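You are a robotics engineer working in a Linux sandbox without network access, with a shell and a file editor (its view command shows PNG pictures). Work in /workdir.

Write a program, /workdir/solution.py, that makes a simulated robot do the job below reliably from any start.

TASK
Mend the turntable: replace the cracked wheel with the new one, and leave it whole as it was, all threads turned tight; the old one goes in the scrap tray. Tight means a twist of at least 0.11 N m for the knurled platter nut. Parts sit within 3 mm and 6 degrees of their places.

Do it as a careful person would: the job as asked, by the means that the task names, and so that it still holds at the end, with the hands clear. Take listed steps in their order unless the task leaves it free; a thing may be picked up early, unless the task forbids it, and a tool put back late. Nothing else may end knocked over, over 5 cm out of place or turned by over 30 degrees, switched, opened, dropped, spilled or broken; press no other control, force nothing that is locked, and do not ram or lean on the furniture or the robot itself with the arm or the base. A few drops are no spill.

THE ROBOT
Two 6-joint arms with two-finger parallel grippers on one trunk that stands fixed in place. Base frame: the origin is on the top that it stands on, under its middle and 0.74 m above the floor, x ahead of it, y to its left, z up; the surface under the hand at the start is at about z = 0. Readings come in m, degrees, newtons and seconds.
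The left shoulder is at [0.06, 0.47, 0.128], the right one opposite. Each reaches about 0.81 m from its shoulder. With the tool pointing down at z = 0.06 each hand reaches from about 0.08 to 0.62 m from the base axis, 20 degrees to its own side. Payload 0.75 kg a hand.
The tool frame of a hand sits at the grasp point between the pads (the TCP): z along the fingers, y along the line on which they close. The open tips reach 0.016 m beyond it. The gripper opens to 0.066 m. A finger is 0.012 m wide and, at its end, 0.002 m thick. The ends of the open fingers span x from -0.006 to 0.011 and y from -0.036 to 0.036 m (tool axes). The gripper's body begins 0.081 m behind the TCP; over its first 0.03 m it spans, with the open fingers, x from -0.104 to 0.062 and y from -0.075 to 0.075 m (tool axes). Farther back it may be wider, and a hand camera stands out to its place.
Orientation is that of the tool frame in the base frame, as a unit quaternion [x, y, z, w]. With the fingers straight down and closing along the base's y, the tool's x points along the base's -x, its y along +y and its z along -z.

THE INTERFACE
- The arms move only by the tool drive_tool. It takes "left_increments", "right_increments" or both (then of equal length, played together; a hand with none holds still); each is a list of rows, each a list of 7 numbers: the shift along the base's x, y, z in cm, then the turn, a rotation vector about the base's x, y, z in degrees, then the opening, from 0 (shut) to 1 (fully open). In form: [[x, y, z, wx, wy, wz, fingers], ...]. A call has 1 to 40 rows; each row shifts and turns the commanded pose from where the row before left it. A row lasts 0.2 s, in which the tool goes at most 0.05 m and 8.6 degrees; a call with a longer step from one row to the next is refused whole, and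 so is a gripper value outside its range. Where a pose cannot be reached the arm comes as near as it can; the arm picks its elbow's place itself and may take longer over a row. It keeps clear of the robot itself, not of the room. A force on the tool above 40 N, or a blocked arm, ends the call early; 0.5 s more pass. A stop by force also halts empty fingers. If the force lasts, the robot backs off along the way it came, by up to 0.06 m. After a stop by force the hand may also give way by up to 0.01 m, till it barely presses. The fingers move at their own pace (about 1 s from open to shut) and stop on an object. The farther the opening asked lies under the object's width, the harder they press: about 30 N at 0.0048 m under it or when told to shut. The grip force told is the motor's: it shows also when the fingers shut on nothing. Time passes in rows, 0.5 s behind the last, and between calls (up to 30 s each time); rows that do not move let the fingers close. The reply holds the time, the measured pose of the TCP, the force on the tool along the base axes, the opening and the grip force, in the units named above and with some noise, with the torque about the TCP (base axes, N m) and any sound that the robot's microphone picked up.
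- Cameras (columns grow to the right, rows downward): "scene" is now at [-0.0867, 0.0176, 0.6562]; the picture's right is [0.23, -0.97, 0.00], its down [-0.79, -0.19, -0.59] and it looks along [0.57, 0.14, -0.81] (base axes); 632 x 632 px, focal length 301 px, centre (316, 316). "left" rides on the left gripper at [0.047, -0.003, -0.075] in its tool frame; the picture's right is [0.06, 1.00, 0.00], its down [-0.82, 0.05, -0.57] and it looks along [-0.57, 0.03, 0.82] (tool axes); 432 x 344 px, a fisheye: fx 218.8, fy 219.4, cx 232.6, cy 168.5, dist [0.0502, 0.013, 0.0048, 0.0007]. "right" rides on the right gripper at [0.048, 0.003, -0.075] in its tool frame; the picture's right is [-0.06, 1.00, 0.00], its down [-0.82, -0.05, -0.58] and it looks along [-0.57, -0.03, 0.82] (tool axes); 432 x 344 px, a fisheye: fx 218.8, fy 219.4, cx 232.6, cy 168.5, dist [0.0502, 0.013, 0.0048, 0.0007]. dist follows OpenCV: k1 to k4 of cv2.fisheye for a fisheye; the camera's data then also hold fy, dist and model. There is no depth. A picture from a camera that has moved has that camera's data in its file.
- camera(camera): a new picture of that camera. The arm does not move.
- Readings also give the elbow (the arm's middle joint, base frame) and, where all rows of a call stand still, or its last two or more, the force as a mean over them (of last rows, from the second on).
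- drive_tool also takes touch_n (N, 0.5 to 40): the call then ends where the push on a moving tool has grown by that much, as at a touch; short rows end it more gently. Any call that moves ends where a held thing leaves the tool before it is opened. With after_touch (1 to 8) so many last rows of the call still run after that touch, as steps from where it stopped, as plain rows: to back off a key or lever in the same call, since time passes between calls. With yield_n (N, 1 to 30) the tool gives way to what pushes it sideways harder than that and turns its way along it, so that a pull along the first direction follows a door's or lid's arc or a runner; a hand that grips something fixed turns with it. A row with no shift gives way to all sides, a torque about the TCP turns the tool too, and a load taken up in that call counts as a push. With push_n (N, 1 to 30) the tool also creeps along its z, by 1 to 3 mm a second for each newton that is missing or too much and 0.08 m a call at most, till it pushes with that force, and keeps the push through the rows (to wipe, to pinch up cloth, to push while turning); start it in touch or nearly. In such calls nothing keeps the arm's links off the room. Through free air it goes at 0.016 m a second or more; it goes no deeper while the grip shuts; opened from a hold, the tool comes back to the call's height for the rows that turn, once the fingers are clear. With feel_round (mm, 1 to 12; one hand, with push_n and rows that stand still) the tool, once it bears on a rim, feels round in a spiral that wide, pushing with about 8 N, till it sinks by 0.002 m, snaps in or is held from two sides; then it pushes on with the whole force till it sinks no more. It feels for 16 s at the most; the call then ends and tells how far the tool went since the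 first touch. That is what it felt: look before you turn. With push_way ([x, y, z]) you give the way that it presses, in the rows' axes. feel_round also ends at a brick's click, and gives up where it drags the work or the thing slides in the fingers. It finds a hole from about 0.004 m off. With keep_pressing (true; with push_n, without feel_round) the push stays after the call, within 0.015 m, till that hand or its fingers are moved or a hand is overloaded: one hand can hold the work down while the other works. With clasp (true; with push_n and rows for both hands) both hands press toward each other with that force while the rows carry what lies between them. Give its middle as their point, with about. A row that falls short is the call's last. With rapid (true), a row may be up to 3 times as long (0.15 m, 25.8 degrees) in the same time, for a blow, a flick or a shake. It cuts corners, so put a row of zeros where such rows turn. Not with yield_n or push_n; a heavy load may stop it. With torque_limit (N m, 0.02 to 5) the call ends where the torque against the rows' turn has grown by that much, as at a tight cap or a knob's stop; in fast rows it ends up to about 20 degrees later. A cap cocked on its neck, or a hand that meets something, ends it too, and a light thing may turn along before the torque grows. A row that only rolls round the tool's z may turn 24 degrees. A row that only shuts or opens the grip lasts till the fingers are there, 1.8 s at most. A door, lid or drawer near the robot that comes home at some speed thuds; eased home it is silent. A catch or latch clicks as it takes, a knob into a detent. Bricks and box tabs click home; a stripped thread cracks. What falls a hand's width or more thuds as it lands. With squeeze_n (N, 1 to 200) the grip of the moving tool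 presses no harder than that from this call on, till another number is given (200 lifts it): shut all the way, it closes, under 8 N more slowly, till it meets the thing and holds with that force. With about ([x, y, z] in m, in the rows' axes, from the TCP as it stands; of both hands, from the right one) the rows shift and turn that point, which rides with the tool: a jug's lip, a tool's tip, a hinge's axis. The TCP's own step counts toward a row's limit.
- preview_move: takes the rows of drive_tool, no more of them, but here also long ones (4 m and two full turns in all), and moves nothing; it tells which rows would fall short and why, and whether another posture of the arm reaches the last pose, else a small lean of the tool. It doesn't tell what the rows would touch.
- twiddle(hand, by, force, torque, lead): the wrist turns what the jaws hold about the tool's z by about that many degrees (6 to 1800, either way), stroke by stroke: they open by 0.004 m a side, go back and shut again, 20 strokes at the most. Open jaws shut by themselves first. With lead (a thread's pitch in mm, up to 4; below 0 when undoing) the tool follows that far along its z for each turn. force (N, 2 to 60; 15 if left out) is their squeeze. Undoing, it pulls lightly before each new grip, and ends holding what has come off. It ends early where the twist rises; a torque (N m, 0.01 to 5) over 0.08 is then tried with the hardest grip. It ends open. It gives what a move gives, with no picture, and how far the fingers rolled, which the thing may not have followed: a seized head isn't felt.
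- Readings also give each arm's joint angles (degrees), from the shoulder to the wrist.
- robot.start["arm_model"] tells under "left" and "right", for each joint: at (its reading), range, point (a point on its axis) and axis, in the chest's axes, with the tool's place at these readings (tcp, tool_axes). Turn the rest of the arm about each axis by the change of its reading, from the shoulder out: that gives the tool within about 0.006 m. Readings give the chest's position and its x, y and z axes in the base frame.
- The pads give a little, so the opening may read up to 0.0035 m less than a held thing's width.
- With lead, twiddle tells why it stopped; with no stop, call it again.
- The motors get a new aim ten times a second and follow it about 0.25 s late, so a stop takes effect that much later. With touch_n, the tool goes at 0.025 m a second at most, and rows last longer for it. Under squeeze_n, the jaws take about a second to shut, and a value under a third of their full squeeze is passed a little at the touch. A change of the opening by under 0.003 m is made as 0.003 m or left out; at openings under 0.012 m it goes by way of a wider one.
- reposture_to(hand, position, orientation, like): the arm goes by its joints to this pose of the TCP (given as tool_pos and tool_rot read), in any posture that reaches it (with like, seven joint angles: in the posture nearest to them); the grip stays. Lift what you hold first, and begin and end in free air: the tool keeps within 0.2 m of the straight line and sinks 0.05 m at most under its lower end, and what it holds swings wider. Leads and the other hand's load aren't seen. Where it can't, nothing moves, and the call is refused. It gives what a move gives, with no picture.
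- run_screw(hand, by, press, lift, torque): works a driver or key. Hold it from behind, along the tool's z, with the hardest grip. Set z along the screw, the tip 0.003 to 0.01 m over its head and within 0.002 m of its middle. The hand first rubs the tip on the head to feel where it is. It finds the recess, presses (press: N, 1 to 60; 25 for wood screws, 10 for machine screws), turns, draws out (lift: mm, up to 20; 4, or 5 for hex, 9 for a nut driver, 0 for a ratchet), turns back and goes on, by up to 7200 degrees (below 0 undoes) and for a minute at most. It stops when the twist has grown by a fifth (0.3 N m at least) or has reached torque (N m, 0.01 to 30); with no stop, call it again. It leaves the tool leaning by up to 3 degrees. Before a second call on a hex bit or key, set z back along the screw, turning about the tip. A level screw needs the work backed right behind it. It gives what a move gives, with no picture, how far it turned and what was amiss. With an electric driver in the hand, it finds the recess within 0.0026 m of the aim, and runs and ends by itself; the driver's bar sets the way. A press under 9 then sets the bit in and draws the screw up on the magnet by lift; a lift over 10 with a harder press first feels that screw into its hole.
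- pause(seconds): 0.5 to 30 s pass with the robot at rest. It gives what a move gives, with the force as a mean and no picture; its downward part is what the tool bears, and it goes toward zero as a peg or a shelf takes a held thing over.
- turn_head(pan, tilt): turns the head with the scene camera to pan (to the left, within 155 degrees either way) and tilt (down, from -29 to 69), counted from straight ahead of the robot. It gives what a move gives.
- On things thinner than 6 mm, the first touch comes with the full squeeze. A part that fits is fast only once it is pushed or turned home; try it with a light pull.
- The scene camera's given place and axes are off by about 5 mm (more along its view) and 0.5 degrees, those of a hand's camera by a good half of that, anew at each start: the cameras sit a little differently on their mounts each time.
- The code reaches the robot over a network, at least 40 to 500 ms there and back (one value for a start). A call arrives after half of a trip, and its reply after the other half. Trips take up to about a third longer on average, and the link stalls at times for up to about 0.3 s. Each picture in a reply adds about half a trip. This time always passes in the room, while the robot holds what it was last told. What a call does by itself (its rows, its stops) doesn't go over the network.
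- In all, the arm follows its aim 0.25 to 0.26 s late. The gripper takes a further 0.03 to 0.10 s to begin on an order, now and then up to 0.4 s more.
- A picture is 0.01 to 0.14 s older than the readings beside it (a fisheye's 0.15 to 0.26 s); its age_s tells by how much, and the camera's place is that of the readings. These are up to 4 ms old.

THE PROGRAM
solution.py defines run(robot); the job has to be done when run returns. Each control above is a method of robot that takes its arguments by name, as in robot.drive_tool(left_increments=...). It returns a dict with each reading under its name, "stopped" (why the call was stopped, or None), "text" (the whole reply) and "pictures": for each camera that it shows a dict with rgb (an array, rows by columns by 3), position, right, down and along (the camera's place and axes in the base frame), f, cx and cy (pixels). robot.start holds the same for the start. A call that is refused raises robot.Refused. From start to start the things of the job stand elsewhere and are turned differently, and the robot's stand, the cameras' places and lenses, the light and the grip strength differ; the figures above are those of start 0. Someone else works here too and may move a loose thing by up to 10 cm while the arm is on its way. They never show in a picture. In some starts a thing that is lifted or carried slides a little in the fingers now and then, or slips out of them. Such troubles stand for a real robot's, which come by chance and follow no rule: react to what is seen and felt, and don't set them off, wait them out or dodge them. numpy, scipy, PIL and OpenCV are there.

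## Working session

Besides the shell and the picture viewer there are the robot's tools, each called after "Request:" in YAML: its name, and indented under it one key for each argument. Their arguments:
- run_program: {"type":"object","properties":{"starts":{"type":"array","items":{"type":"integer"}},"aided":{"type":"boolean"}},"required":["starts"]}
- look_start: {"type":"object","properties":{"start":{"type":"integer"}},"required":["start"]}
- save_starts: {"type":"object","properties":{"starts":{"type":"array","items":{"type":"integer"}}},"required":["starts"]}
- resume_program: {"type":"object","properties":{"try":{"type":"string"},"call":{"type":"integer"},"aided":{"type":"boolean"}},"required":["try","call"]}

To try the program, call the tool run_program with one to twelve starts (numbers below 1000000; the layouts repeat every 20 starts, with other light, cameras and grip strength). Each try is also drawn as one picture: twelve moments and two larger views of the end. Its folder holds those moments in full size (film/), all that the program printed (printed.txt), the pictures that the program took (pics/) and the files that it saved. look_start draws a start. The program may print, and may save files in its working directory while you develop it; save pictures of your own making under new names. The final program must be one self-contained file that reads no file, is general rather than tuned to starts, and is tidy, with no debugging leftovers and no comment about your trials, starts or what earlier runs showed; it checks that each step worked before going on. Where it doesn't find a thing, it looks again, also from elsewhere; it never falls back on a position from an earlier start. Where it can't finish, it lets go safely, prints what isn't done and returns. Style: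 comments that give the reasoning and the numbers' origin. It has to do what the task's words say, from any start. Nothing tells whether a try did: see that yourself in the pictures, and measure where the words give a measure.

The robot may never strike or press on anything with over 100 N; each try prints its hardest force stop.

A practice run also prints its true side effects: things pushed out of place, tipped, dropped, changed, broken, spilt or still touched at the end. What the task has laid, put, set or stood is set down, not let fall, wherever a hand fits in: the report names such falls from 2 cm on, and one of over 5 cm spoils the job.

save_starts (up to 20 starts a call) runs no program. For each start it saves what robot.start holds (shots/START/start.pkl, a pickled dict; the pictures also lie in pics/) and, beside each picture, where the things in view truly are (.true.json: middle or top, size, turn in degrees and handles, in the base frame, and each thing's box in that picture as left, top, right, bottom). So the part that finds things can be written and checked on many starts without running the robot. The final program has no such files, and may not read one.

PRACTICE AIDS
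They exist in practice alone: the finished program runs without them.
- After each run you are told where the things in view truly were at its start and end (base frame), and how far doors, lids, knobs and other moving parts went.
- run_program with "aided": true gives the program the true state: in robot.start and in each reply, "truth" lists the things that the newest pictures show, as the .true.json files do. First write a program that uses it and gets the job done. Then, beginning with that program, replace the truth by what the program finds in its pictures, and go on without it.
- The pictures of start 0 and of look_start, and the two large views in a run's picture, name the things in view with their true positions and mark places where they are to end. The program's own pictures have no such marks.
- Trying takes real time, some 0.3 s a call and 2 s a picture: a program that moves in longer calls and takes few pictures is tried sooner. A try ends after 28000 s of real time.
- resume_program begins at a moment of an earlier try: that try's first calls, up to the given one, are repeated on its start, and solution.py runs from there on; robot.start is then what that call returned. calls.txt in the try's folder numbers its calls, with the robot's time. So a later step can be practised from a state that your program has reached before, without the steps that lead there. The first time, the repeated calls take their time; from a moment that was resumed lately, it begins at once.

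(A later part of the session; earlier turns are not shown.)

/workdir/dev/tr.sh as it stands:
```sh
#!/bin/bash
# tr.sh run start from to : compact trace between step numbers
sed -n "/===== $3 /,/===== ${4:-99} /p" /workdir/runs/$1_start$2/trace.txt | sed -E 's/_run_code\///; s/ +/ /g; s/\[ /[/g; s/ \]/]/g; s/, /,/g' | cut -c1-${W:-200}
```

```bash
cd /workdir; W=190 dev/tr.sh 012 5 5 7 | head -230
```

```text
===== 5 fit_wheel call 173
 174 299.2 R take/reach_round/open n=1 p=[430.7 -112.4 42.7] F=[0.4,0.7,-3.9] Tz=0.02 w=56.0 q6=43.9 
 175 303.9 R reach_round/travel/arrive n=20 p=[264.9 -191. 62.1] F=[1.5,0.6,2.5] Tz=-0.03 w=56.0 q6=0.0 
 176 305.1 R travel/arrive/creep n=3 p=[259.8 -192.5 52.1] F=[0.9,1.3,1.8] Tz=0.0 w=56.0 q6=0.1 
 creep miss [0.28 -1.1 0.4]
 177 cam right take/reach_round/see_part
 fit 118 1.0 moved [-0.41 1.11 1.49] [0.27 -0.08 -0.]
 part new wheel [263.19 -201.04 0.] in tool [4.91 -7.65 51.2] dz -0.9
 178 307.4 R reach_round/travel/arrive n=7 p=[265.5 -199.4 41.6] F=[1.6,1.2,2.6] Tz=-0.04 w=56.0 q6=-0.8 
 179 308.4 R travel/arrive/creep n=2 p=[264. -199.5 36.6] F=[1.1,0.8,2.5] Tz=-0.08 w=56.0 q6=-1.0 
 creep miss [0.37 0.07 0.32]
 180 cam right take/reach_round/see_part
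 fit 118 1.0 moved [0.08 -0.08 -0.02] [0.1 -0.75 0.]
 part new wheel [263.74 -199.9 0.] in tool [0.28 -0.12 35.71] dz -0.9
 181 310.1 R take/reach_round/creep n=4 p=[265.1 -198.1 22.7] F=[-0.1,0.0,1.9] Tz=-0.07 w=56.0 q6=-1.0 
 creep miss [-0.18 -0.18 0.19]
 182 cam right take/reach_round/see_part
 fit 118 1.0 moved [0.15 -0.33 -0.63] [0.33 -0.55 0.]
 part new wheel [264.46 -199.5 0.] in tool [1.42 -0.31 21.49] dz -1.2
 183 311.3 R take/reach_round/creep n=2 p=[265.6 -197.7 19.2] F=[0.9,1.3,3.9] Tz=-0.06 w=56.0 q6=-1.1 
 creep miss [0.04 -0.19 0.02]
 184 313.0 R take/grip/open n=1 p=[265.2 -198.6 18.7] F=[0.0,-1.6,5.6] Tz=-0.04 w=38.5 q6=-0.7 {'squeeze_n': 200} 
 185 314.5 R take/rise/go n=4 p=[263.5 -198.5 30.] F=[-0.1,-0.5,-5.3] Tz=0.0 w=38.5 q6=-0.9 
 186 cam right fetch/take/lifted
 TRUTH new wheel (0.259,-0.193,0.016) -26.0 0
 fit 99 0.98 moved [-0.02 0.15 0.24] [0.42 -0.4 -0.]
 held new wheel [1.05 -0.03 17.58] tilt [-0.88 -0.5] off seat [382.15 24.77 -49.8]
 free_spot new wheel [135. -75. 0.]
 187 321.3 R set_down/travel/arrive n=30 p=[139. -72.1 33.2] F=[-0.4,1.5,2.9] Tz=-0.02 w=38.5 q6=60.4 
 188 322.3 R travel/arrive/creep n=2 p=[136.5 -74.4 29.] F=[-0.1,0.4,1.6] Tz=-0.05 w=38.5 q6=60.4 
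 creep miss [-0.52 -0.24 -0.2]
 189 323.3 R fetch/set_down/press n=2 p=[136. -75.7 26.7] F=[0.8,0.0,1.8] Tz=-0.01 w=38.5 q6=60.4 
 190 324.3 R fetch/set_down/press n=2 p=[136. -75.2 25.5] F=[1.5,1.8,2.9] Tz=-0.04 w=38.5 q6=60.4 
 191 325.3 R fetch/set_down/press n=2 p=[135.9 -75.5 22.9] F=[0.4,0.1,3.2] Tz=-0.04 w=38.5 q6=60.4 
 192 326.3 R fetch/set_down/press n=2 p=[135.7 -75.3 21.] F=[0.4,0.2,2.8] Tz=-0.02 w=38.5 q6=60.5 
 193 327.3 R fetch/set_down/press n=2 p=[135.8 -75.7 19.9] F=[0.0,1.5,6.8] Tz=-0.07 w=38.5 q6=60.5 
 press True at [135.8 -75.7 18.68] goal [135.97 -74.64 17.78]
 194 328.6 R set_down/let_go/relax n=3 p=[135.8 -75.7 19.8] F=[0.4,2.7,2.4] Tz=-0.02 w=38.5 q6=60.6 
 195 329.6 R set_down/let_go/open n=1 p=[135.8 -75.7 19.8] F=[0.4,3.1,-0.2] Tz=0.0 w=56.5 q6=60.6 
 196 331.4 R let_go/rise/go n=6 p=[133.3 -77.2 38.4] F=[0.3,-0.3,-5.2] Tz=0.04 w=56.5 q6=59.8 
 197 339.2 R take/withdraw/go n=36 p=[307.4 -472.8 230.5] F=[-3.1,1.0,-2.4] Tz=0.02 w=56.5 q6=0.1 
 198 340.0 L take/reach_round/open n=1 p=[312. 475.4 233.8] F=[-4.5,-1.0,-3.0] Tz=-0.02 w=55.8 q6=-1.4 
 199 347.8 L reach_round/travel/arrive n=36 p=[133.6 -79.2 48.9] F=[-0.4,4.7,1.0] Tz=0.0 w=55.8 q6=-30.0 
 200 348.8 L travel/arrive/creep n=2 p=[134.8 -79.1 48.9] F=[-0.1,4.8,1.6] Tz=0.02 w=55.8 q6=-29.9 
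 creep miss [1. -0.18 1.56]
 201 cam left take/reach_round/see_part
 TRUTH new wheel (0.127,-0.067,0.004) -61.0 0
 fit 118 1.0 moved [-0.57 -0.06 3.13] [-0.7 -0.47 0.]
 part new wheel [122.47 -66.39 0.] in tool [6.73 -13.93 52.09] dz 2.5
 202 351.1 L reach_round/travel/arrive n=7 p=[126. -70.9 39.5] F=[-0.7,7.3,0.2] Tz=0.06 w=55.8 q6=-28.9 
 203 352.3 L travel/arrive/creep n=3 p=[125.2 -71.7 36.2] F=[0.3,-0.4,2.6] Tz=0.01 w=55.8 q6=-29.0 
 204 353.3 L travel/arrive/creep n=2 p=[122.9 -68.9 31.1] F=[-0.5,-2.1,2.1] Tz=0.02 w=55.8 q6=-29.0 
 creep miss [0.37 -0.66 1.78]
 205 cam left take/reach_round/see_part
 fit 108 0.92 moved [-0.44 2.91 2.68] [-0.59 -0.07 -0.]
 part new wheel [123.05 -66.32 0.] in tool [1.9 1.12 34.76] dz 3.0
 206 355.0 L take/reach_round/creep n=4 p=[123.2 -69.4 19.] F=[-0.3,-0.7,2.6] Tz=0.0 w=55.8 q6=-29.0 
 creep miss [0.63 -0.08 -0.67]
 207 cam left take/reach_round/see_part
 fit 106 0.9 moved [0.69 3.28 2.04] [-0.52 -0.24 -0.]
 part new wheel [123.55 -66.51 0.] in tool [2.09 1.05 22.5] dz 2.8
 208 356.3 L take/reach_round/creep n=2 p=[123. -69.7 14.7] F=[-0.2,-2.2,2.5] Tz=0.03 w=55.8 q6=-29.0 
 209 357.3 L take/reach_round/creep n=2 p=[124.6 -69.2 13.2] F=[-0.2,1.4,2.7] Tz=0.03 w=55.8 q6=-29.1 
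 creep miss [-0.28 -0.47 1.32]
 210 359.0 L take/grip/open n=1 p=[123.1 -68.9 12.8] F=[-0.8,-3.0,5.2] Tz=-0.08 w=38.5 q6=-29.4 {'squeeze_n': 200} 
 211 360.4 L take/rise/go n=4 p=[124.8 -67. 19.3] F=[-0.6,-1.2,-4.2] Tz=-0.04 w=38.5 q6=-29.2 
 212 cam left fetch/take/lifted
 TRUTH new wheel (0.128,-0.064,0.011) -61.0 2
 fit 80 0.8 moved [-0.07 0.47 0.] [-0.61 -0.72 -0.]
 held new wheel [1.15 -0.1 16.06] tilt [0.55 1.7] off seat [234.25 -101.01 -54.18]
 213 368.2 L slide_on/travel/arrive n=35 p=[205.3 175.4 116.6] F=[1.0,0.3,3.2] Tz=0.01 w=38.5 q6=-111.1 
 214 369.6 L travel/arrive/creep n=3 p=[202.9 177.9 105.9] F=[-0.3,-0.6,1.9] Tz=0.03 w=38.5 q6=-111.0 
 creep miss [-0.16 -0.27 -0.06]
 215 cam left fit_wheel/slide_on/see_case
 TRUTH new wheel (0.208,0.18,0.094) -124.0 2
 fit 81 0.89 moved [1.5 1.27 -2.65] [0.38 -0.57 -0.04]
 fit 81 0.89 moved [1.51 1.27 -2.65] [0.38 -0.58 -0.04]
 case [254.05 119.84] -84.5 tool in case [-64.4 -47.72 105.95] tilt [0.48 0.4] offs [-0. -0.07 -0.02 0.3 0.7 0.61] shift [-0.68 -0.23 -0.39]
 fit 96 0.96 moved [0.04 -0.1 0.17] [0.54 -0.6 -0.]
 held new wheel [1.09 -0.08 16.26] tilt [1.27 2.04] off seat [-0.84 0.18 28.69]
 216 371.1 L fit_wheel/slide_on/creep n=3 p=[202.9 177.8 99.6] F=[-0.3,-0.2,2.2] Tz=-0.01 w=38.5 q6=-111.0 
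 creep miss [-0.1 -0.74 -0.42]
 217 cam left fit_wheel/slide_on/see_case
 TRUTH new wheel (0.208,0.18,0.088) -124.0 3
 fit 80 0.87 moved [0.49 -0.05 0.08] [0.12 -0.43 0.03]
 fit 80 0.87 moved [0.49 -0.05 0.08] [0.12 -0.43 0.03]
 case [254.05 119.84] -84.5 tool in case [-64.21 -47.6 99.7] tilt [0.06 0.13] offs [-0. -0.07 -0.01 0.32 0.52 0.62] shift [-0.77 0.28 -0.37]
 fit 93 0.93 moved [-0.01 -0.03 0.07] [0.17 -0.26 -0.]
 held new wheel [1.05 -0.1 16.34] tilt [1.53 2.21] off seat [-0.79 0.18 22.37]
 218 372.4 L fit_wheel/slide_on/creep n=2 p=[202.8 176.7 95.1] F=[0.6,-0.2,2.5] Tz=-0.01 w=38.5 q6=-111.0 
 creep miss [-0.02 0.29 0.13]
 219 373.4 L fit_wheel/slide_on/press n=2 p=[202.9 176.4 93.] F=[1.1,-1.0,3.0] Tz=0.04 w=38.5 q6=-111.0 
 220 374.4 L fit_wheel/slide_on/press n=2 p=[202.8 176.6 91.2] F=[1.3,-2.0,2.6] Tz=0.0 w=38.5 q6=-110.9 
 221 375.4 L fit_wheel/slide_on/press n=2 p=[202.6 176.9 89.6] F=[-0.2,0.8,5.4] Tz=-0.03 w=38.5 q6=-110.9 
 222 376.4 L fit_wheel/slide_on/press n=2 p=[202.5 176.9 89.5] F=[-0.9,1.8,11.9] Tz=-0.02 w=38.5 q6=-110.9 
 press True at [200.12 178.28 89.61] goal [200.38 178.35 87.2]
 223 cam left fit_wheel/slide_on/see_case
 TRUTH new wheel (0.207,0.179,0.078) -124.0 3
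 fit 88 0.85 moved [0.06 -0.37 0.07] [0.06 -0.09 0.08]
 fit 88 0.85 moved [0.06 -0.37 0.07] [0.06 -0.09 0.08]
 case [254.05 119.84] -84.5 tool in case [-63.22 -48.26 89.84] tilt [-0.02 0.05] offs [-0. -0.07 -0.01 0.31 0.48 0.65] shift [-1.03 0.25 -0.13]
 fit 91 0.91 moved [-0.06 -0.02 -0.02] [0.01 0.15 0.]
 held new wheel [1.08 -0.15 16.33] tilt [1.48 2.06] off seat [0.13 -0.47 12.51]
TROUBLE the new wheel does not go down its pin ['fit_wheel']
 224 377.9 L _run_module_as_main/recover/relax n=3 p=[202.2 177.6 86.8] F=[0.9,-0.4,-4.0] Tz=-0.05 w=38.5 q6=-111.0 
 225 379.3 R _run_module_as_main/recover/relax n=3 p=[307.4 -472.3 230.5] F=[1.8,-0.6,0.1] Tz=-0.02 w=56.5 q6=0.2 
 226 380.3 R _run_module_as_main/recover/open n=1 p=[307.2 -472.1 230.3] F=[1.9,-0.7,0.5] Tz=-0.01 w=66.0 q6=0.2 
 227 381.1 R _run_module_as_main/recover/anchor n=0 p=[307.2 -472.1 230.3] F=[1.5,0.3,0.5] Tz=0.02 w=66.0 q6=0.2 
 228 389.7 L recover/withdraw/go n=40 p=[312.2 473.4 227.4] F=[-4.5,0.0,-3.6] Tz=0.0 w=38.5 q6=-0.9 
 229 390.5 L _run_module_as_main/recover/anchor n=0 p=[313.3 472.6 226.9] F=[-4.4,-0.1,-3.8] Tz=-0.02 w=38.5 q6=-0.5 
 230 cam scene _run_module_as_main/recover/overview
 TRUTH new wheel (0.311,0.474,0.214) 51.0 1
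 fit 126 0.5 moved [0.81 -3.4 2.28] [0. 0. 0.52]
 231 400.1 L slide_on/travel/arrive n=39 p=[204.9 174.5 114.] F=[1.2,-1.7,2.4] Tz=0.04 w=38.5 q6=-111.5 
 232 401.0 L travel/arrive/creep n=2 p=[203.8 176.3 109.7] F=[0.7,-1.0,1.4] Tz=0.08 w=38.5 q6=-111.5 
 creep miss [-0.63 0.87 -0.71]
 233 cam left fit_wheel/slide_on/see_case
 TRUTH new wheel (0.209,0.179,0.098) -124.0 3
 fit 74 0.8 moved [2.01 0.3 0.93] [0.04 -0.8 0.12]
 fit 74 0.8 moved [1.99 0.31 0.92] [0.04 -0.8 0.11]
 case [254.17 119.92] -84.5 tool in case [-63.41 -46.53 110.62] tilt [0.65 0.05] offs [-0. -0.09 -0.03 0.41 0.2 0.67] shift [-0.61 2.39 0.3]
 fit 95 0.95 moved [0.05 0.01 0.1] [0.01 -0.08 0.]
 held new wheel [1.01 -0.1 16.41] tilt [1.52 2.13] off seat [0.18 1.19 33.21]
 234 402.5 L fit_wheel/slide_on/creep n=3 p=[202.3 177.8 97.8] F=[-0.6,-1.1,2.2] Tz=-0.04 w=38.5 q6=-111.5 
 235 403.7 L fit_wheel/slide_on/creep n=2 p=[202.8 176.6 96.5] F=[0.4,0.4,2.2] Tz=-0.02 w=38.5 q6=-111.5 
 creep miss [-0.24 -0.24 1.99]
 236 cam left fit_wheel/slide_on/see_case
 TRUTH new wheel (0.208,0.179,0.085) -125.0 3
 fit 83 0.87 moved [-0.65 -0.46 -0.59] [0.07 0.14 -0.04]
 fit 83 0.87 moved [-0.65 -0.46 -0.59] [0.07 0.14 -0.04]
 case [254.17 119.92] -84.5 tool in case [-63.32 -48.06 97.12] tilt [-0.2 0.35] offs [-0. -0.08 -0.03 0.36 0.24 0.67] shift [-1.22 1.66 0.02]
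 fit 93 0.93 moved [0.02 0.01 -0.1] [-0.21 -0.14 -0.]
 held new wheel [1.07 -0.1 16.32] tilt [1.38 2.34] off seat [0.05 -0.19 19.81]
 237 404.9 L fit_wheel/slide_on/creep n=2 p=[202.8 176.3 95.9] F=[0.0,-1.6,3.0] Tz=-0.04 w=38.5 q6=-111.5 
 238 405.9 L fit_wheel/slide_on/creep n=2 p=[202.9 176.3 95.] F=[0.7,-0.4,3.1] Tz=-0.01 w=38.5 q6=-111.5 
 creep miss [0.08 0.37 -0.31]
 239 407.0 L fit_wheel/slide_on/press n=2 p=[203.1 176.4 93.1] F=[-0.6,-1.6,2.6] Tz=-0.06 w=38.5 q6=-111.5 
 240 408.0 L fit_wheel/slide_on/press n=2 p=[202.6 176.9 90.9] F=[0.8,-0.2,3.7] Tz=0.0 w=38.5 q6=-111.5 
 241 409.0 L fit_wheel/slide_on/press n=2 p=[202.7 176.5 89.7] F=[-0.2,0.0,6.1] Tz=-0.03 w=38.5 q6=-111.5 
 242 410.0 L fit_wheel/slide_on/press n=2 p=[202.6 176.6 89.5] F=[-1.2,2.0,13.1] Tz=-0.04 w=38.5 q6=-111.5 
 press True at [200.11 178.35 90.12] goal [200.44 178.46 87.61]
 243 cam left fit_wheel/slide_on/see_case
 TRUTH new wheel (0.207,0.179,0.078) -125.0 3
 fit 88 0.85 moved [-0.49 -0.06 0.16] [0. 0.09 0.]
 fit 87 0.84 moved [-0.49 -0.05 0.16] [-0. 0.09 -0.]
 case [254.17 119.92] -84.5 tool in case [-62.95 -48.17 90.28] tilt [-0. 0.34] offs [-0. -0.08 -0.03 0.35 0.28 0.67] shift [-1.1 1.17 0.17]
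 fit 92 0.92 moved [-0.03 -0. 0.02] [-0.03 0.12 0.]
 held new wheel [1.07 -0.12 16.34] tilt [1.3 2.24] off seat [0.44 -0.31 12.95]
TROUBLE the new wheel does not go down its pin ['fit_wheel']
 244 411.4 L _run_module_as_main/recover/relax n=3 p=[202.3 176.6 89.4] F=[0.0,-0.5,-1.1] Tz=0.0 w=38.5 q6=-111.5 
 245 412.6 R _run_module_as_main/recover/relax n=3 p=[307. -470.7 232.] F=[3.7,0.4,0.9] Tz=-0.02 w=66.0 q6=0.2 
 246 413.4 R _run_module_as_main/recover/open n=1 p=[307. -470.7 232.] F=[3.7,-0.5,1.2] Tz=0.02 w=66.0 q6=0.2 
 247 414.2 R _run_module_as_main/recover/anchor n=0 p=[307. -470.7 232.] F=[2.7,-0.6,0.0] Tz=0.0 w=66.0 q6=0.2 
 248 422.8 L recover/withdraw/go n=40 p=[310.6 468.6 226.3] F=[-5.2,-0.8,-3.8] Tz=-0.01 w=38.5 q6=-0.4 
 249 423.6 L _run_module_as_main/recover/anchor n=0 p=[310.6 468.9 226.4] F=[-3.8,-0.4,-2.7] Tz=-0.05 w=38.5 q6=-0.4 
 250 cam scene _run_module_as_main/recover/overview
 TRUTH new wheel (0.309,0.471,0.213) 51.0 1
 fit 126 0.5 moved [0.84 -3.38 2.27] [0. 0. 0.52]
 251 433.1 L slide_on/travel/arrive n=39 p=[205.4 174.8 112.9] F=[0.8,-0.5,3.1] Tz=0.01 w=38.5 q6=-111.2 
 252 434.1 L travel/arrive/creep n=2 p=[203.4 177.2 108.6] F=[1.4,-1.2,3.2] Tz=0.01 w=38.5 q6=-111.2 
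 creep miss [-0.4 -0.17 -0.05]
 253 cam left fit_wheel/slide_on/see_case
 TRUTH new wheel (0.208,0.179,0.097) -124.0 3
 fit 77 0.84 moved [0.49 0.4 -0.41] [0.22 -0.06 -0.07]
 fit 77 0.84 moved [0.54 0.42 -0.37] [0.21 -0.08 -0.07]
 case [254.15 119.89] -84.5 tool in case [-63.98 -47.02 108.65] tilt [0.23 0.06] offs [-0. -0.08 -0.02 0.27 0.22 0.66] shift [-1.11 1.73 -0.52]
 fit 97 0.97 moved [-0.02 0.01 0.09] [0.2 0.36 0.]
 held new wheel [1. -0.11 16.41] tilt [1.35 1.83] off seat [-0.53 0.7 31.24]
 254 435.6 L fit_wheel/slide_on/creep n=3 p=[202.6 176.4 99.7] F=[0.0,-0.4,2.9] Tz=-0.01 w=38.5 q6=-111.0 
 creep miss [0.14 0.21 -0.34]
 255 cam left fit_wheel/slide_on/see_case
 TRUTH new wheel (0.208,0.178,0.089) -125.0 3
 fit 83 0.88 moved [-0.6 -0.37 0.18] [0.01 0.06 -0.11]
 fit 83 0.88 moved [-0.59 -0.37 0.18] [0.01 0.05 -0.11]
 case [254.15 119.89] -84.5 tool in case [-62.81 -48.03 100.09] tilt [-0.12 0.43] offs [-0. -0.08 -0.02 0.26 0.23 0.62] shift [-1.23 1.18 -0.15]
 fit 92 0.92 moved [0.04 0.02 -0.09] [0.04 -0.19 -0.]
 held new wheel [1.03 -0.08 16.33] tilt [1.46 1.99] off seat [0.59 -0.18 22.77]
 256 436.8 L fit_wheel/slide_on/creep n=2 p=[201.8 177.8 94.4] F=[-0.3,-1.5,3.2] Tz=0.03 w=38.5 q6=-111.0 
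 257 437.8 L fit_wheel/slide_on/creep n=2 p=[201.9 178. 93.] F=[0.3,1.4,1.1] Tz=0.02 w=38.5 q6=-111.0 
 258 438.8 L fit_wheel/slide_on/creep n=2 p=[203.1 176.2 92.9] F=[0.6,-0.6,3.5] Tz=0.05 w=38.5 q6=-111.0 
 259 439.8 L fit_wheel/slide_on/creep n=2 p=[203.1 176.2 92.9] F=[0.9,-1.8,2.4] Tz=0.02 w=38.5 q6=-111.0 
 260 440.9 L fit_wheel/slide_on/creep n=2 p=[203.3 175.9 92.6] F=[0.8,-0.4,2.6] Tz=0.01 w=38.5 q6=-111.0 
 creep miss [-0.59 1.11 2.33]
 261 441.9 L fit_wheel/slide_on/press n=2 p=[202.9 176.9 91.7] F=[0.1,-1.5,3.5] Tz=0.04 w=38.5 q6=-111.0 
 262 442.9 L fit_wheel/slide_on/press n=2 p=[203. 177.2 89.6] F=[-0.4,-2.3,3.8] Tz=-0.01 w=38.5 q6=-111.0 
 263 443.9 L fit_wheel/slide_on/press n=2 p=[202.4 177.6 87.8] F=[0.4,-1.2,2.7] Tz=0.01 w=38.5 q6=-111.0 
 264 444.9 L fit_wheel/slide_on/press n=2 p=[202.3 178. 85.] F=[0.5,-1.7,2.3] Tz=0.03 w=38.5 q6=-111.0 
 265 445.9 L fit_wheel/slide_on/press n=2 p=[202.4 177.5 83.2] F=[0.2,-0.6,3.1] Tz=0.01 w=38.5 q6=-111.0 
 266 446.9 L fit_wheel/slide_on/press n=2 p=[202.5 177.9 81.6] F=[-0.2,-1.2,2.8] Tz=0.03 w=38.5 q6=-111.0 
 267 448.0 L fit_wheel/slide_on/press n=2 p=[202.6 177.5 79.8] F=[0.4,-0.8,3.2] Tz=-0.04 w=38.5 q6=-111.0 
 268 449.0 L fit_wheel/slide_on/press n=2 p=[202.4 177.4 77.1] F=[0.6,-1.4,2.1] Tz=0.01 w=38.5 q6=-110.9 
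 269 450.0 L fit_wheel/slide_on/press n=2 p=[202.4 177.5 76.6] F=[0.7,-1.2,9.3] Tz=-0.02 w=38.5 q6=-110.9 
 press True at [200.2 178.9 76.98] goal [200.34 178.53 74.96]
 270 cam left fit_wheel/slide_on/see_case
 TRUTH new wheel (0.207,0.18,0.065) -125.0 3
 fit 63 0.64 moved [-0.58 -0.51 -0.34] [0.07 0.27 -0.1]
 fit 63 0.64 moved [-0.55 -0.56 -0.38] [0.11 0.26 -0.1]
 case [254.15 119.89] -84.5 tool in case [-63.69 -48.58 76.92] tilt [-0.22 0.57] offs [-0. -0.08 -0.02 0.2 0.31 0.59] shift [-1.74 0.56 -0.17]
 fit 86 0.86 moved [-0.02 -0. -0.06] [-0.2 0.21 0.]
 held new wheel [1.08 -0.09 16.28] tilt [1.2 1.88] off seat [-0.33 -0.64 -0.35]
 271 451.4 L fit_wheel/let_go/relax n=3 p=[202.3 177.7 76.6] F=[0.6,-3.5,-1.7] Tz=-0.03 w=38.5 q6=-111.0 
 272 452.4 L fit_wheel/let_go/open n=1 p=[201.9 178.7 76.5] F=[0.8,-2.2,-1.0] Tz=-0.01 w=56.5 q6=-111.2 
 273 454.2 L let_go/rise/go n=6 p=[200.7 180.8 98.5] F=[-0.7,0.1,-5.1] Tz=-0.02 w=56.5 q6=-111.3 
===== 6 fit_cap call 273
 274 455.4 L take/reach_round/open n=1 p=[200.7 180.8 99.] F=[0.7,-1.7,-3.2] Tz=-0.02 w=30.5 q6=-111.3 
 275 463.6 L reach_round/travel/arrive n=38 p=[302.9 206.2 115.3] F=[0.6,-0.5,3.4] Tz=0.05 w=30.5 q6=9.9 
 276 464.6 L travel/arrive/creep n=2 p=[299.5 208.4 109.6] F=[0.1,0.0,2.1] Tz=0.07 w=30.5 q6=9.7 
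 creep miss [0.23 -0.91 1.03]
 277 cam left reach_round/see_part/see_case
 TRUTH new wheel (0.207,0.18,0.065) -125.0 0
 fit 150 0.72 moved [-0.13 2.19 0.79] [0.72 -0.39 -0.4]
 fit 150 0.72 moved [-0.12 2.19 0.79] [0.72 -0.39 -0.4]
 case [254.15 119.89] -84.5 tool in case [-85.7 49.84 109.98] tilt [0.13 0.36] offs [-0. -0.08 -0.02 0.06 0.03 0.47] shift [-3.81 1.73 -0.24]
 fit 36 1.0 moved [-0.12 0.25 0.24] [0.21 0.12 -0.]
 part cap [292.49 210.82 58.] in tool [3.31 -1.34 52.] dz -0.2
 278 466.8 L take/reach_round/creep n=6 p=[298.8 207.7 81.] F=[1.8,-1.4,3.1] Tz=-0.01 w=30.5 q6=9.7 
 creep miss [-0.86 0.38 -0.92]
 279 cam left reach_round/see_part/see_case
 fit 110 0.66 moved [1.15 1.22 -0.14] [0.69 -0.11 -0.3]
 fit 112 0.67 moved [1.2 1.22 -0.12] [0.7 -0.09 -0.29]
 case [254.15 119.89] -84.5 tool in case [-84.42 48.37 81.08] tilt [-0.02 0.46] offs [-0. -0.07 -0.03 -0.14 -0.16 0.42] shift [-5.45 1.16 -0.53]
 fit 36 1.0 moved [0.01 0.6 0.52] [0.02 0.34 -0.]
 part cap [292.49 210.82 58.] in tool [2.92 0.59 23.15] dz -0.5
 280 468.1 L take/reach_round/creep n=2 p=[297.8 208.5 76.] F=[0.3,-0.7,3.5] Tz=0.02 w=30.5 q6=9.7 
 281 469.1 L take/reach_round/creep n=2 p=[298.2 209.2 74.8] F=[0.3,1.5,2.1] Tz=0.03 w=30.5 q6=9.7 
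 creep miss [0.43 -0.42 1.55]
 282 470.3 L take/grip/open n=1 p=[298.2 209.5 74.2] F=[2.5,-1.9,2.0] Tz=0.03 w=13.0 q6=9.8 {'squeeze_n': 200} 
 283 471.7 L take/rise/go n=4 p=[297. 209.4 85.8] F=[-0.4,0.0,-4.5] Tz=-0.04 w=13.0 q6=9.3 
 284 cam left fetch/take/lifted
 TRUTH wheel cap (0.297,0.213,0.074) 54.0 2
```

```bash
cd /workdir && for s in 0 8 16 18; do grep -B12 -m1 "not in the tray" runs/012_start$s/trace.txt | cut -c1-200; done; grep -B25 -m1 "missed the nut" runs/012_start8/trace.txt | cut -c1-200
```

```text
 195  395.2 R scrap_wheel/set_down/press n=2 p=[ 418.2 -114.4   22.5] F=[1.4, 2.1, 3.2] Tz=-0.03 w=38.9 q6=11.9   
 196  396.4 R scrap_wheel/set_down/press n=2 p=[ 418.4 -114.2   21.1] F=[0.5, 1.1, 3.8] Tz=-0.05 w=38.9 q6=12.0   
 197  397.7 R scrap_wheel/set_down/press n=2 p=[ 418.5 -114.1   21.1] F=[1.0, 1.4, 8.8] Tz=-0.06 w=38.9 q6=12.3   
        press True at [ 411.5  -105.75   20.98] goal [ 412.03 -106.47   17.76]
 198  399.1 R set_down/let_go/relax n=3 p=[ 418.6 -114.    21. ] F=[1.5, 1.3, 2.5] Tz=-0.03 w=38.9 q6=12.2   
 199  400.3 R set_down/let_go/open n=1 p=[ 418.3 -113.8   21. ] F=[1.3, 0.9, -0.8] Tz=0.06 w=55.8 q6=12.2   
 200  402.4 R let_go/rise/go n=6 p=[ 416.7 -114.1   38. ] F=[0.5, 0.2, -4.0] Tz=0.01 w=55.8 q6=12.4   
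 201 cam right _run_module_as_main/scrap_wheel/see_part
        TRUTH cracked wheel (0.416, -0.115, 0.008) -53.0 0
        TRUTH scrap tray (0.42, -0.112, 0.011) -56.0 0
        fit 58 0.49 moved [ 0.04 -2.03 -0.65] [ 0.42 -0.32  0.  ]
        part cracked wheel
TROUBLE the cracked wheel is not in the tray ['scrap_wheel']
 223  404.6 R scrap_wheel/set_down/press n=2 p=[ 377.4 -276.3   27.6] F=[0.7, 0.4, 3.0] Tz=0.01 w=37.7 q6=8.6   
 224  405.6 R scrap_wheel/set_down/press n=2 p=[ 377.1 -276.5   24.8] F=[0.2, -0.6, 1.4] Tz=-0.02 w=37.7 q6=8.6   
 225  406.6 R scrap_wheel/set_down/press n=2 p=[ 376.8 -276.7   23.9] F=[1.4, -0.5, 3.7] Tz=-0.03 w=37.7 q6=8.6   
 226  407.6 R scrap_wheel/set_down/press n=2 p=[ 376.9 -276.6   23.8] F=[0.3, -1.1, 10.3] Tz=0.02 w=37.7 q6=8.6   
        press True at [ 367.91 -286.01   21.19] goal [ 368.24 -286.59   17.76]
 227  408.9 R set_down/let_go/relax n=3 p=[ 376.6 -276.6   23.8] F=[-1.0, -0.9, -1.8] Tz=0.01 w=37.7 q6=8.7   
 228  409.9 R set_down/let_go/open n=1 p=[ 375.6 -276.9   23.4] F=[-0.9, -0.7, -2.2] Tz=0.05 w=55.6 q6=8.7   
 229  411.7 R let_go/rise/go n=6 p=[ 375.2 -275.1   44.3] F=[0.2, 0.6, -4.8] Tz=-0.06 w=55.6 q6=9.5   
 230 cam right _run_module_as_main/scrap_wheel/see_part
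        TRUTH cracked wheel (0.376, -0.278, 0.008) -85.0 0
        fit 63 0.53 moved [ 0.01 -1.98 -0.57] [-0.58  0.13 -0.  ]
        part cracked wheel
TROUBLE the cracked wheel is not in the tray ['scrap_wheel']
 164  298.5 R scrap_wheel/set_down/press n=2 p=[ 299.6 -262.8   28.5] F=[0.9, 1.1, 2.6] Tz=-0.04 w=38.0 q6=22.8   
 165  299.6 R scrap_wheel/set_down/press n=2 p=[ 299.5 -262.5   25.7] F=[-0.2, 1.2, 3.4] Tz=-0.05 w=38.0 q6=22.8   
 166  300.7 R scrap_wheel/set_down/press n=2 p=[ 299.4 -262.6   25. ] F=[1.1, 1.1, 6.2] Tz=0.01 w=38.0 q6=22.8   
 167  301.8 R scrap_wheel/set_down/press n=2 p=[ 299.7 -262.3   24.5] F=[-1.0, -1.0, 10.6] Tz=0.07 w=37.8 q6=22.5   
        press True at [ 300.88 -249.76   23.92] goal [ 300.25 -250.97   21.22]
 168  303.1 R set_down/let_go/relax n=3 p=[ 299.6 -262.2   24.5] F=[1.1, 1.1, 4.1] Tz=-0.01 w=37.8 q6=22.9   
 169  304.2 R set_down/let_go/open n=1 p=[ 299.4 -261.9   24.3] F=[1.3, 0.2, -2.2] Tz=-0.02 w=55.9 q6=23.0   
 170  306.1 R let_go/rise/go n=6 p=[ 297.3 -260.7   45.1] F=[0.1, -0.2, -6.2] Tz=0.03 w=55.9 q6=23.8   
 171 cam right _run_module_as_main/scrap_wheel/see_part
        TRUTH cracked wheel (0.299, -0.256, 0.008) 125.0 0
        fit 59 0.5 moved [ 0.09 -1.84 -1.33] [-0.64 -0.11 -0.  ]
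        part cracked wheel
TROUBLE the cracked wheel is not in the tray ['scrap_wheel']
 198  347.6 R scrap_wheel/set_down/press n=2 p=[ 358.  -176.8   25.5] F=[1.5, 1.0, 2.9] Tz=-0.05 w=37.5 q6=72.0   
 199  348.6 R scrap_wheel/set_down/press n=2 p=[ 358.  -176.9   23.7] F=[-0.7, 0.0, 2.2] Tz=-0.03 w=37.5 q6=72.0   
 200  349.6 R scrap_wheel/set_down/press n=2 p=[ 358.2 -176.7   23.3] F=[1.8, 1.3, 7.7] Tz=-0.05 w=37.5 q6=72.0   
        press True at [ 358.67 -169.97   24.22] goal [ 359.8  -169.09   22.54]
 201  350.8 R set_down/let_go/relax n=3 p=[ 357.8 -177.1   23.3] F=[0.8, 0.2, 0.2] Tz=0.02 w=37.7 q6=72.0   
 202  351.8 R set_down/let_go/open n=1 p=[ 357.7 -176.7   23.2] F=[3.2, 3.3, 0.1] Tz=0.03 w=55.7 q6=71.9   
 203  353.6 R let_go/rise/go n=6 p=[ 355.8 -178.2   41.6] F=[0.8, 1.3, -5.6] Tz=0.0 w=55.7 q6=72.2   
 204 cam right _run_module_as_main/scrap_wheel/see_part
        TRUTH cracked wheel (0.355, -0.174, 0.008) -97.0 0
        TRUTH scrap tray (0.356, -0.175, 0.011) -112.0 0
        fit 58 0.49 moved [ 0.07 -1.78 -2.08] [-0.26  0.5  -0.  ]
        part cracked wheel
TROUBLE the cracked wheel is not in the tray ['scrap_wheel']
        TRUTH service leaflet (0.591, 0.052, 0.133) -92.0 0
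        fit 203 0.62 moved [-4.52 -0.69  2.  ] [-2.5  -1.89 -0.11]
        fit 203 0.62 moved [-4.54 -0.7   1.99] [-2.5  -1.89 -0.11]
        case [266.15  51.42] -142.9 tool in case [-29.42  -2.77 176.23] tilt [ 1.77 -3.1 ] offs [ 0.    0.01  0.05  2.17  2.12 -0.16] shift [ 9.85  1.11 -0.04]
  21   29.6 L unscrew/reach_round/open n=1 p=[288.5  67.4 176.1] F=[0.3, -1.0, 1.6] Tz=0.02 w=40.0 q6=0.5   
  22   31.6 L reach_round/travel/arrive n=7 p=[289.1  62.6 171.1] F=[1.3, -0.4, 3.1] Tz=-0.01 w=40.0 q6=1.3   
  23   32.8 L travel/arrive/creep n=3 p=[288.4  63.7 162.9] F=[1.5, -1.0, 3.2] Tz=0.01 w=40.0 q6=1.1   
        creep miss [-0.76 -0.66  0.29]
  24 cam left reach_round/see_part/see_case
        fit 154 0.56 moved [ 0.03 -0.37 -0.05] [-0.14  0.06 -0.08]
        fit 153 0.56 moved [ 0.04 -0.38 -0.06] [-0.14  0.07 -0.08]
        case [266.15  51.42] -142.9 tool in case [-27.36   0.19 162.36] tilt [ 0.18 -0.24] offs [ 0.    0.01  0.05  2.14  2.2  -0.2 ] shift [9.97 0.68 0.01]
        part nut [287.27  67.26 105.6 ] in tool [-0.24 -0.76 56.76] dz 0.0
  25   35.1 L unscrew/reach_round/creep n=7 p=[286.7  64.1 128.5] F=[0.9, -1.1, 2.7] Tz=0.01 w=40.0 q6=1.1   
  26   36.1 L unscrew/reach_round/creep n=2 p=[287.4  62.6 127.1] F=[1.4, -1.1, 2.8] Tz=0.04 w=40.0 q6=1.1   
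        creep miss [0.03 0.42 2.14]
  27 cam left reach_round/see_part/see_case
        fit 114 0.46 moved [0.32 1.29 0.57] [ 0.32  0.13 -0.24]
        fit 114 0.46 moved [0.33 1.3  0.57] [ 0.32  0.14 -0.24]
        case [266.15  51.42] -142.9 tool in case [-25.88  -0.6  126.45] tilt [-0.04  0.48] offs [ 0.    0.    0.05  2.06  2.07 -0.3 ] shift [ 8.7   1.62 -0.02]
        part nut [287.27  67.26 105.6 ] in tool [-0.44  0.57 20.86] dz -0.0
  28   37.4 L unscrew/reach_round/creep n=2 p=[287.5  62.1 126.2] F=[-0.2, -1.0, 2.5] Tz=0.05 w=40.0 q6=1.1   
        creep miss [ 0.73  0.25 -0.95]
  29   39.4 L remove_nut/unscrew/roll_to n=7 p=[288.1  62.9 121.8] F=[-0.1, -0.8, -0.1] Tz=-0.02 w=40.0 q6=-161.4   
  30   45.0 L unscrew/grip/open n=1 p=[284.7  61.2 121.9] F=[-1.4, 0.7, -0.9] Tz=0.02 w=28.7 q6=-161.7 {'squeeze_n': 200}  
TROUBLE the fingers missed the nut ['remove_nut', 'unscrew', 'grip']
```

```bash
cd /workdir && W=190 dev/tr.sh 012 5 6 7 | sed -n '22,75p'; ls runs/012_start5 | tail -42 | tr '\n' ' '
```

```text
 281 469.1 L take/reach_round/creep n=2 p=[298.2 209.2 74.8] F=[0.3,1.5,2.1] Tz=0.03 w=30.5 q6=9.7 
 creep miss [0.43 -0.42 1.55]
 282 470.3 L take/grip/open n=1 p=[298.2 209.5 74.2] F=[2.5,-1.9,2.0] Tz=0.03 w=13.0 q6=9.8 {'squeeze_n': 200} 
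 283 471.7 L take/rise/go n=4 p=[297. 209.4 85.8] F=[-0.4,0.0,-4.5] Tz=-0.04 w=13.0 q6=9.3 
 284 cam left fetch/take/lifted
 TRUTH wheel cap (0.297,0.213,0.074) 54.0 2
 fit 17 0.77 moved [0.01 -0.24 -0.24] [-0.01 -0.01 0.]
 held cap [1.56 -0.01 16.29] tilt [-0.05 0.83] off seat [-23.84 92.16 0.67]
 285 480.5 L slide_on/travel/arrive n=40 p=[207.9 177. 115.6] F=[0.8,0.0,3.0] Tz=0.01 w=13.0 q6=-111.6 
 286 481.4 L slide_on/travel/arrive n=1 p=[207.9 177. 115.6] F=[0.5,-0.1,3.5] Tz=0.03 w=13.0 q6=-111.6 
 287 482.6 L travel/arrive/creep n=3 p=[204.9 177.9 108.6] F=[1.7,-0.6,2.8] Tz=-0.02 w=13.0 q6=-111.6 
 creep miss [-0.16 -0.07 0.56]
 288 cam left fit_cap/slide_on/see_case
 TRUTH wheel cap (0.21,0.18,0.098) -83.0 1
 fit 130 0.76 moved [0.27 2.97 2.52] [-0.65 0.31 0.8]
 fit 130 0.76 moved [0.28 2.97 2.52] [-0.65 0.3 0.8]
 case [254.15 119.89] -84.5 tool in case [-63.88 -44.99 109.55] tilt [0.18 -0.26] offs [-0. -0.07 -0.03 0.06 0.04 0.69] shift [-1.5 1.44 0.39]
 fit 10 0.48 moved [-0.08 0.07 -0.73] [-0.01 -0.04 0.]
TROUBLE the cap is not as it was in the fingers ['fit_cap','slide_on','look','see_held']
 289 484.0 L _run_module_as_main/recover/relax n=3 p=[203.4 178.8 108.7] F=[0.1,-1.0,-0.9] Tz=0.01 w=13.0 q6=-111.6 
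 290 485.2 R _run_module_as_main/recover/relax n=3 p=[306.4 -469.3 234.2] F=[4.6,0.3,3.0] Tz=-0.01 w=66.0 q6=0.4 
 291 486.1 R _run_module_as_main/recover/open n=1 p=[306.4 -469.3 234.3] F=[5.0,-0.7,3.0] Tz=0.05 w=66.0 q6=0.4 
 292 486.8 R _run_module_as_main/recover/anchor n=0 p=[306.4 -469.3 234.3] F=[5.7,0.2,3.4] Tz=-0.01 w=66.0 q6=0.4 
 293 495.3 L recover/withdraw/go n=39 p=[309.2 468.9 226.4] F=[-5.2,-0.1,-3.3] Tz=-0.02 w=13.0 q6=-0.2 
 294 496.1 L _run_module_as_main/recover/anchor n=0 p=[309.3 469.6 226.9] F=[-3.6,-0.1,-4.6] Tz=0.01 w=13.0 q6=-0.2 
 295 cam scene _run_module_as_main/recover/overview
 TRUTH wheel cap (0.307,0.471,0.215) 92.0 3
 fit 126 0.5 moved [0.83 -3.38 2.27] [0. 0. 0.5]
 296 505.6 L slide_on/travel/arrive n=39 p=[203.7 174.2 113.9] F=[0.8,-1.3,3.8] Tz=0.04 w=13.0 q6=-110.9 
 297 506.8 L travel/arrive/creep n=3 p=[201.1 177.8 107.9] F=[1.2,-2.1,2.7] Tz=0.05 w=13.0 q6=-111.0 
 creep miss [0.56 -0.61 0.45]
 298 cam left fit_cap/slide_on/see_case
 TRUTH wheel cap (0.206,0.18,0.097) -83.0 1
 fit 130 0.73 moved [-2. 0.79 -0.92] [-0.44 0.96 0.09]
 fit 130 0.73 moved [-2.02 0.84 -0.95] [-0.46 0.98 0.1]
 case [254.16 119.9] -84.5 tool in case [-63.31 -49.03 107.89] tilt [-0.32 -0.43] offs [-0. -0.05 -0.01 0.09 0.43 0.73] shift [-0.95 -0.72 -0.38]
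 fit 14 0.67 moved [-0.02 0.08 -1.05] [-0.07 -0.04 0.]
 held cap [2.1 -0.07 15.38] tilt [-0.12 0.8] off seat [0.02 -0.35 23.5]
 299 508.2 L fit_cap/slide_on/creep n=3 p=[201.4 177.7 98.8] F=[1.1,-0.8,3.6] Tz=0.03 w=13.0 q6=-110.9 
 creep miss [0.03 0.16 -0.38]
 300 cam left fit_cap/slide_on/see_case
 TRUTH wheel cap (0.206,0.18,0.088) -83.0 1
 fit 117 0.69 moved [-0.04 0.34 0.33] [-0.34 0.52 0.16]
 fit 116 0.69 moved [-0.04 0.35 0.32] [-0.35 0.52 0.16]
 case [254.16 119.9] -84.5 tool in case [-63.7 -48.67 99.08] tilt [-0.15 0.11] offs [-0. -0.05 -0.01 0.15 0.66 0.76] shift [-0.42 -0.88 0.01]
 fit 15 0.71 moved [0.03 0.02 -0.26] [-0.06 0.01 0.]
 held cap [2.23 -0.04 15.15] tilt [-0.15 0.75] off seat [-0.28 0.28 14.93]
 301 509.4 L fit_cap/slide_on/creep n=2 p=[200.8 177. 94.5] F=[0.3,-1.2,3.9] Tz=-0.02 w=13.0 q6=-110.9 
 302 510.4 L fit_cap/slide_on/creep n=2 p=[200.4 177.1 93.8] F=[-0.1,-0.6,2.5] Tz=0.0 w=13.0 q6=-110.9 
 303 511.5 L fit_cap/slide_on/creep n=2 p=[201.9 178. 93.1] F=[0.0,1.7,1.4] Tz=0.05 w=13.0 q6=-110.9 
 304 512.5 L fit_cap/slide_on/creep n=2 p=[201.4 177.8 92.8] F=[0.0,0.0,2.5] Tz=0.05 w=13.0 q6=-110.9 
 creep miss [-0.27 -0.41 1.07]
 305 513.5 L fit_cap/slide_on/press n=2 p=[201.3 176.8 91.7] F=[0.9,-1.9,2.9] Tz=-0.01 w=13.0 q6=-111.1 
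 306 514.5 L fit_cap/slide_on/press n=2 p=[201.4 176.9 90.3] F=[0.9,-0.7,3.2] Tz=0.01 w=13.0 q6=-111.1 
fit_0279_072.jpg fit_0279_073.jpg fit_0279_074.jpg fit_0284_075.jpg fit_0288_076.jpg fit_0288_077.jpg fit_0288_078.jpg fit_0295_079.jpg fit_0298_080.jpg fit_0298_081.jpg fit_0298_082.jpg fit_0300_083.jpg fit_0300_084.jpg fit_0300_085.jpg fit_0310_086.jpg fit_0310_087.jpg fit_0310_088.jpg fit_0317_089.jpg fit_0320_090.jpg fit_0320_091.jpg fit_0320_092.jpg fit_0322_093.jpg fit_0322_094.jpg fit_0322_095.jpg fit_0331_096.jpg fit_0331_097.jpg fit_0331_098.jpg fit_0337_099.jpg fit_0337_100.jpg fit_0337_101.jpg looks.pkl pics printed.txt solution.py state_0.pkl state_1.pkl state_2.pkl state_3.pkl state_4.pkl state_5.pkl state_6.pkl trace.txt 
```

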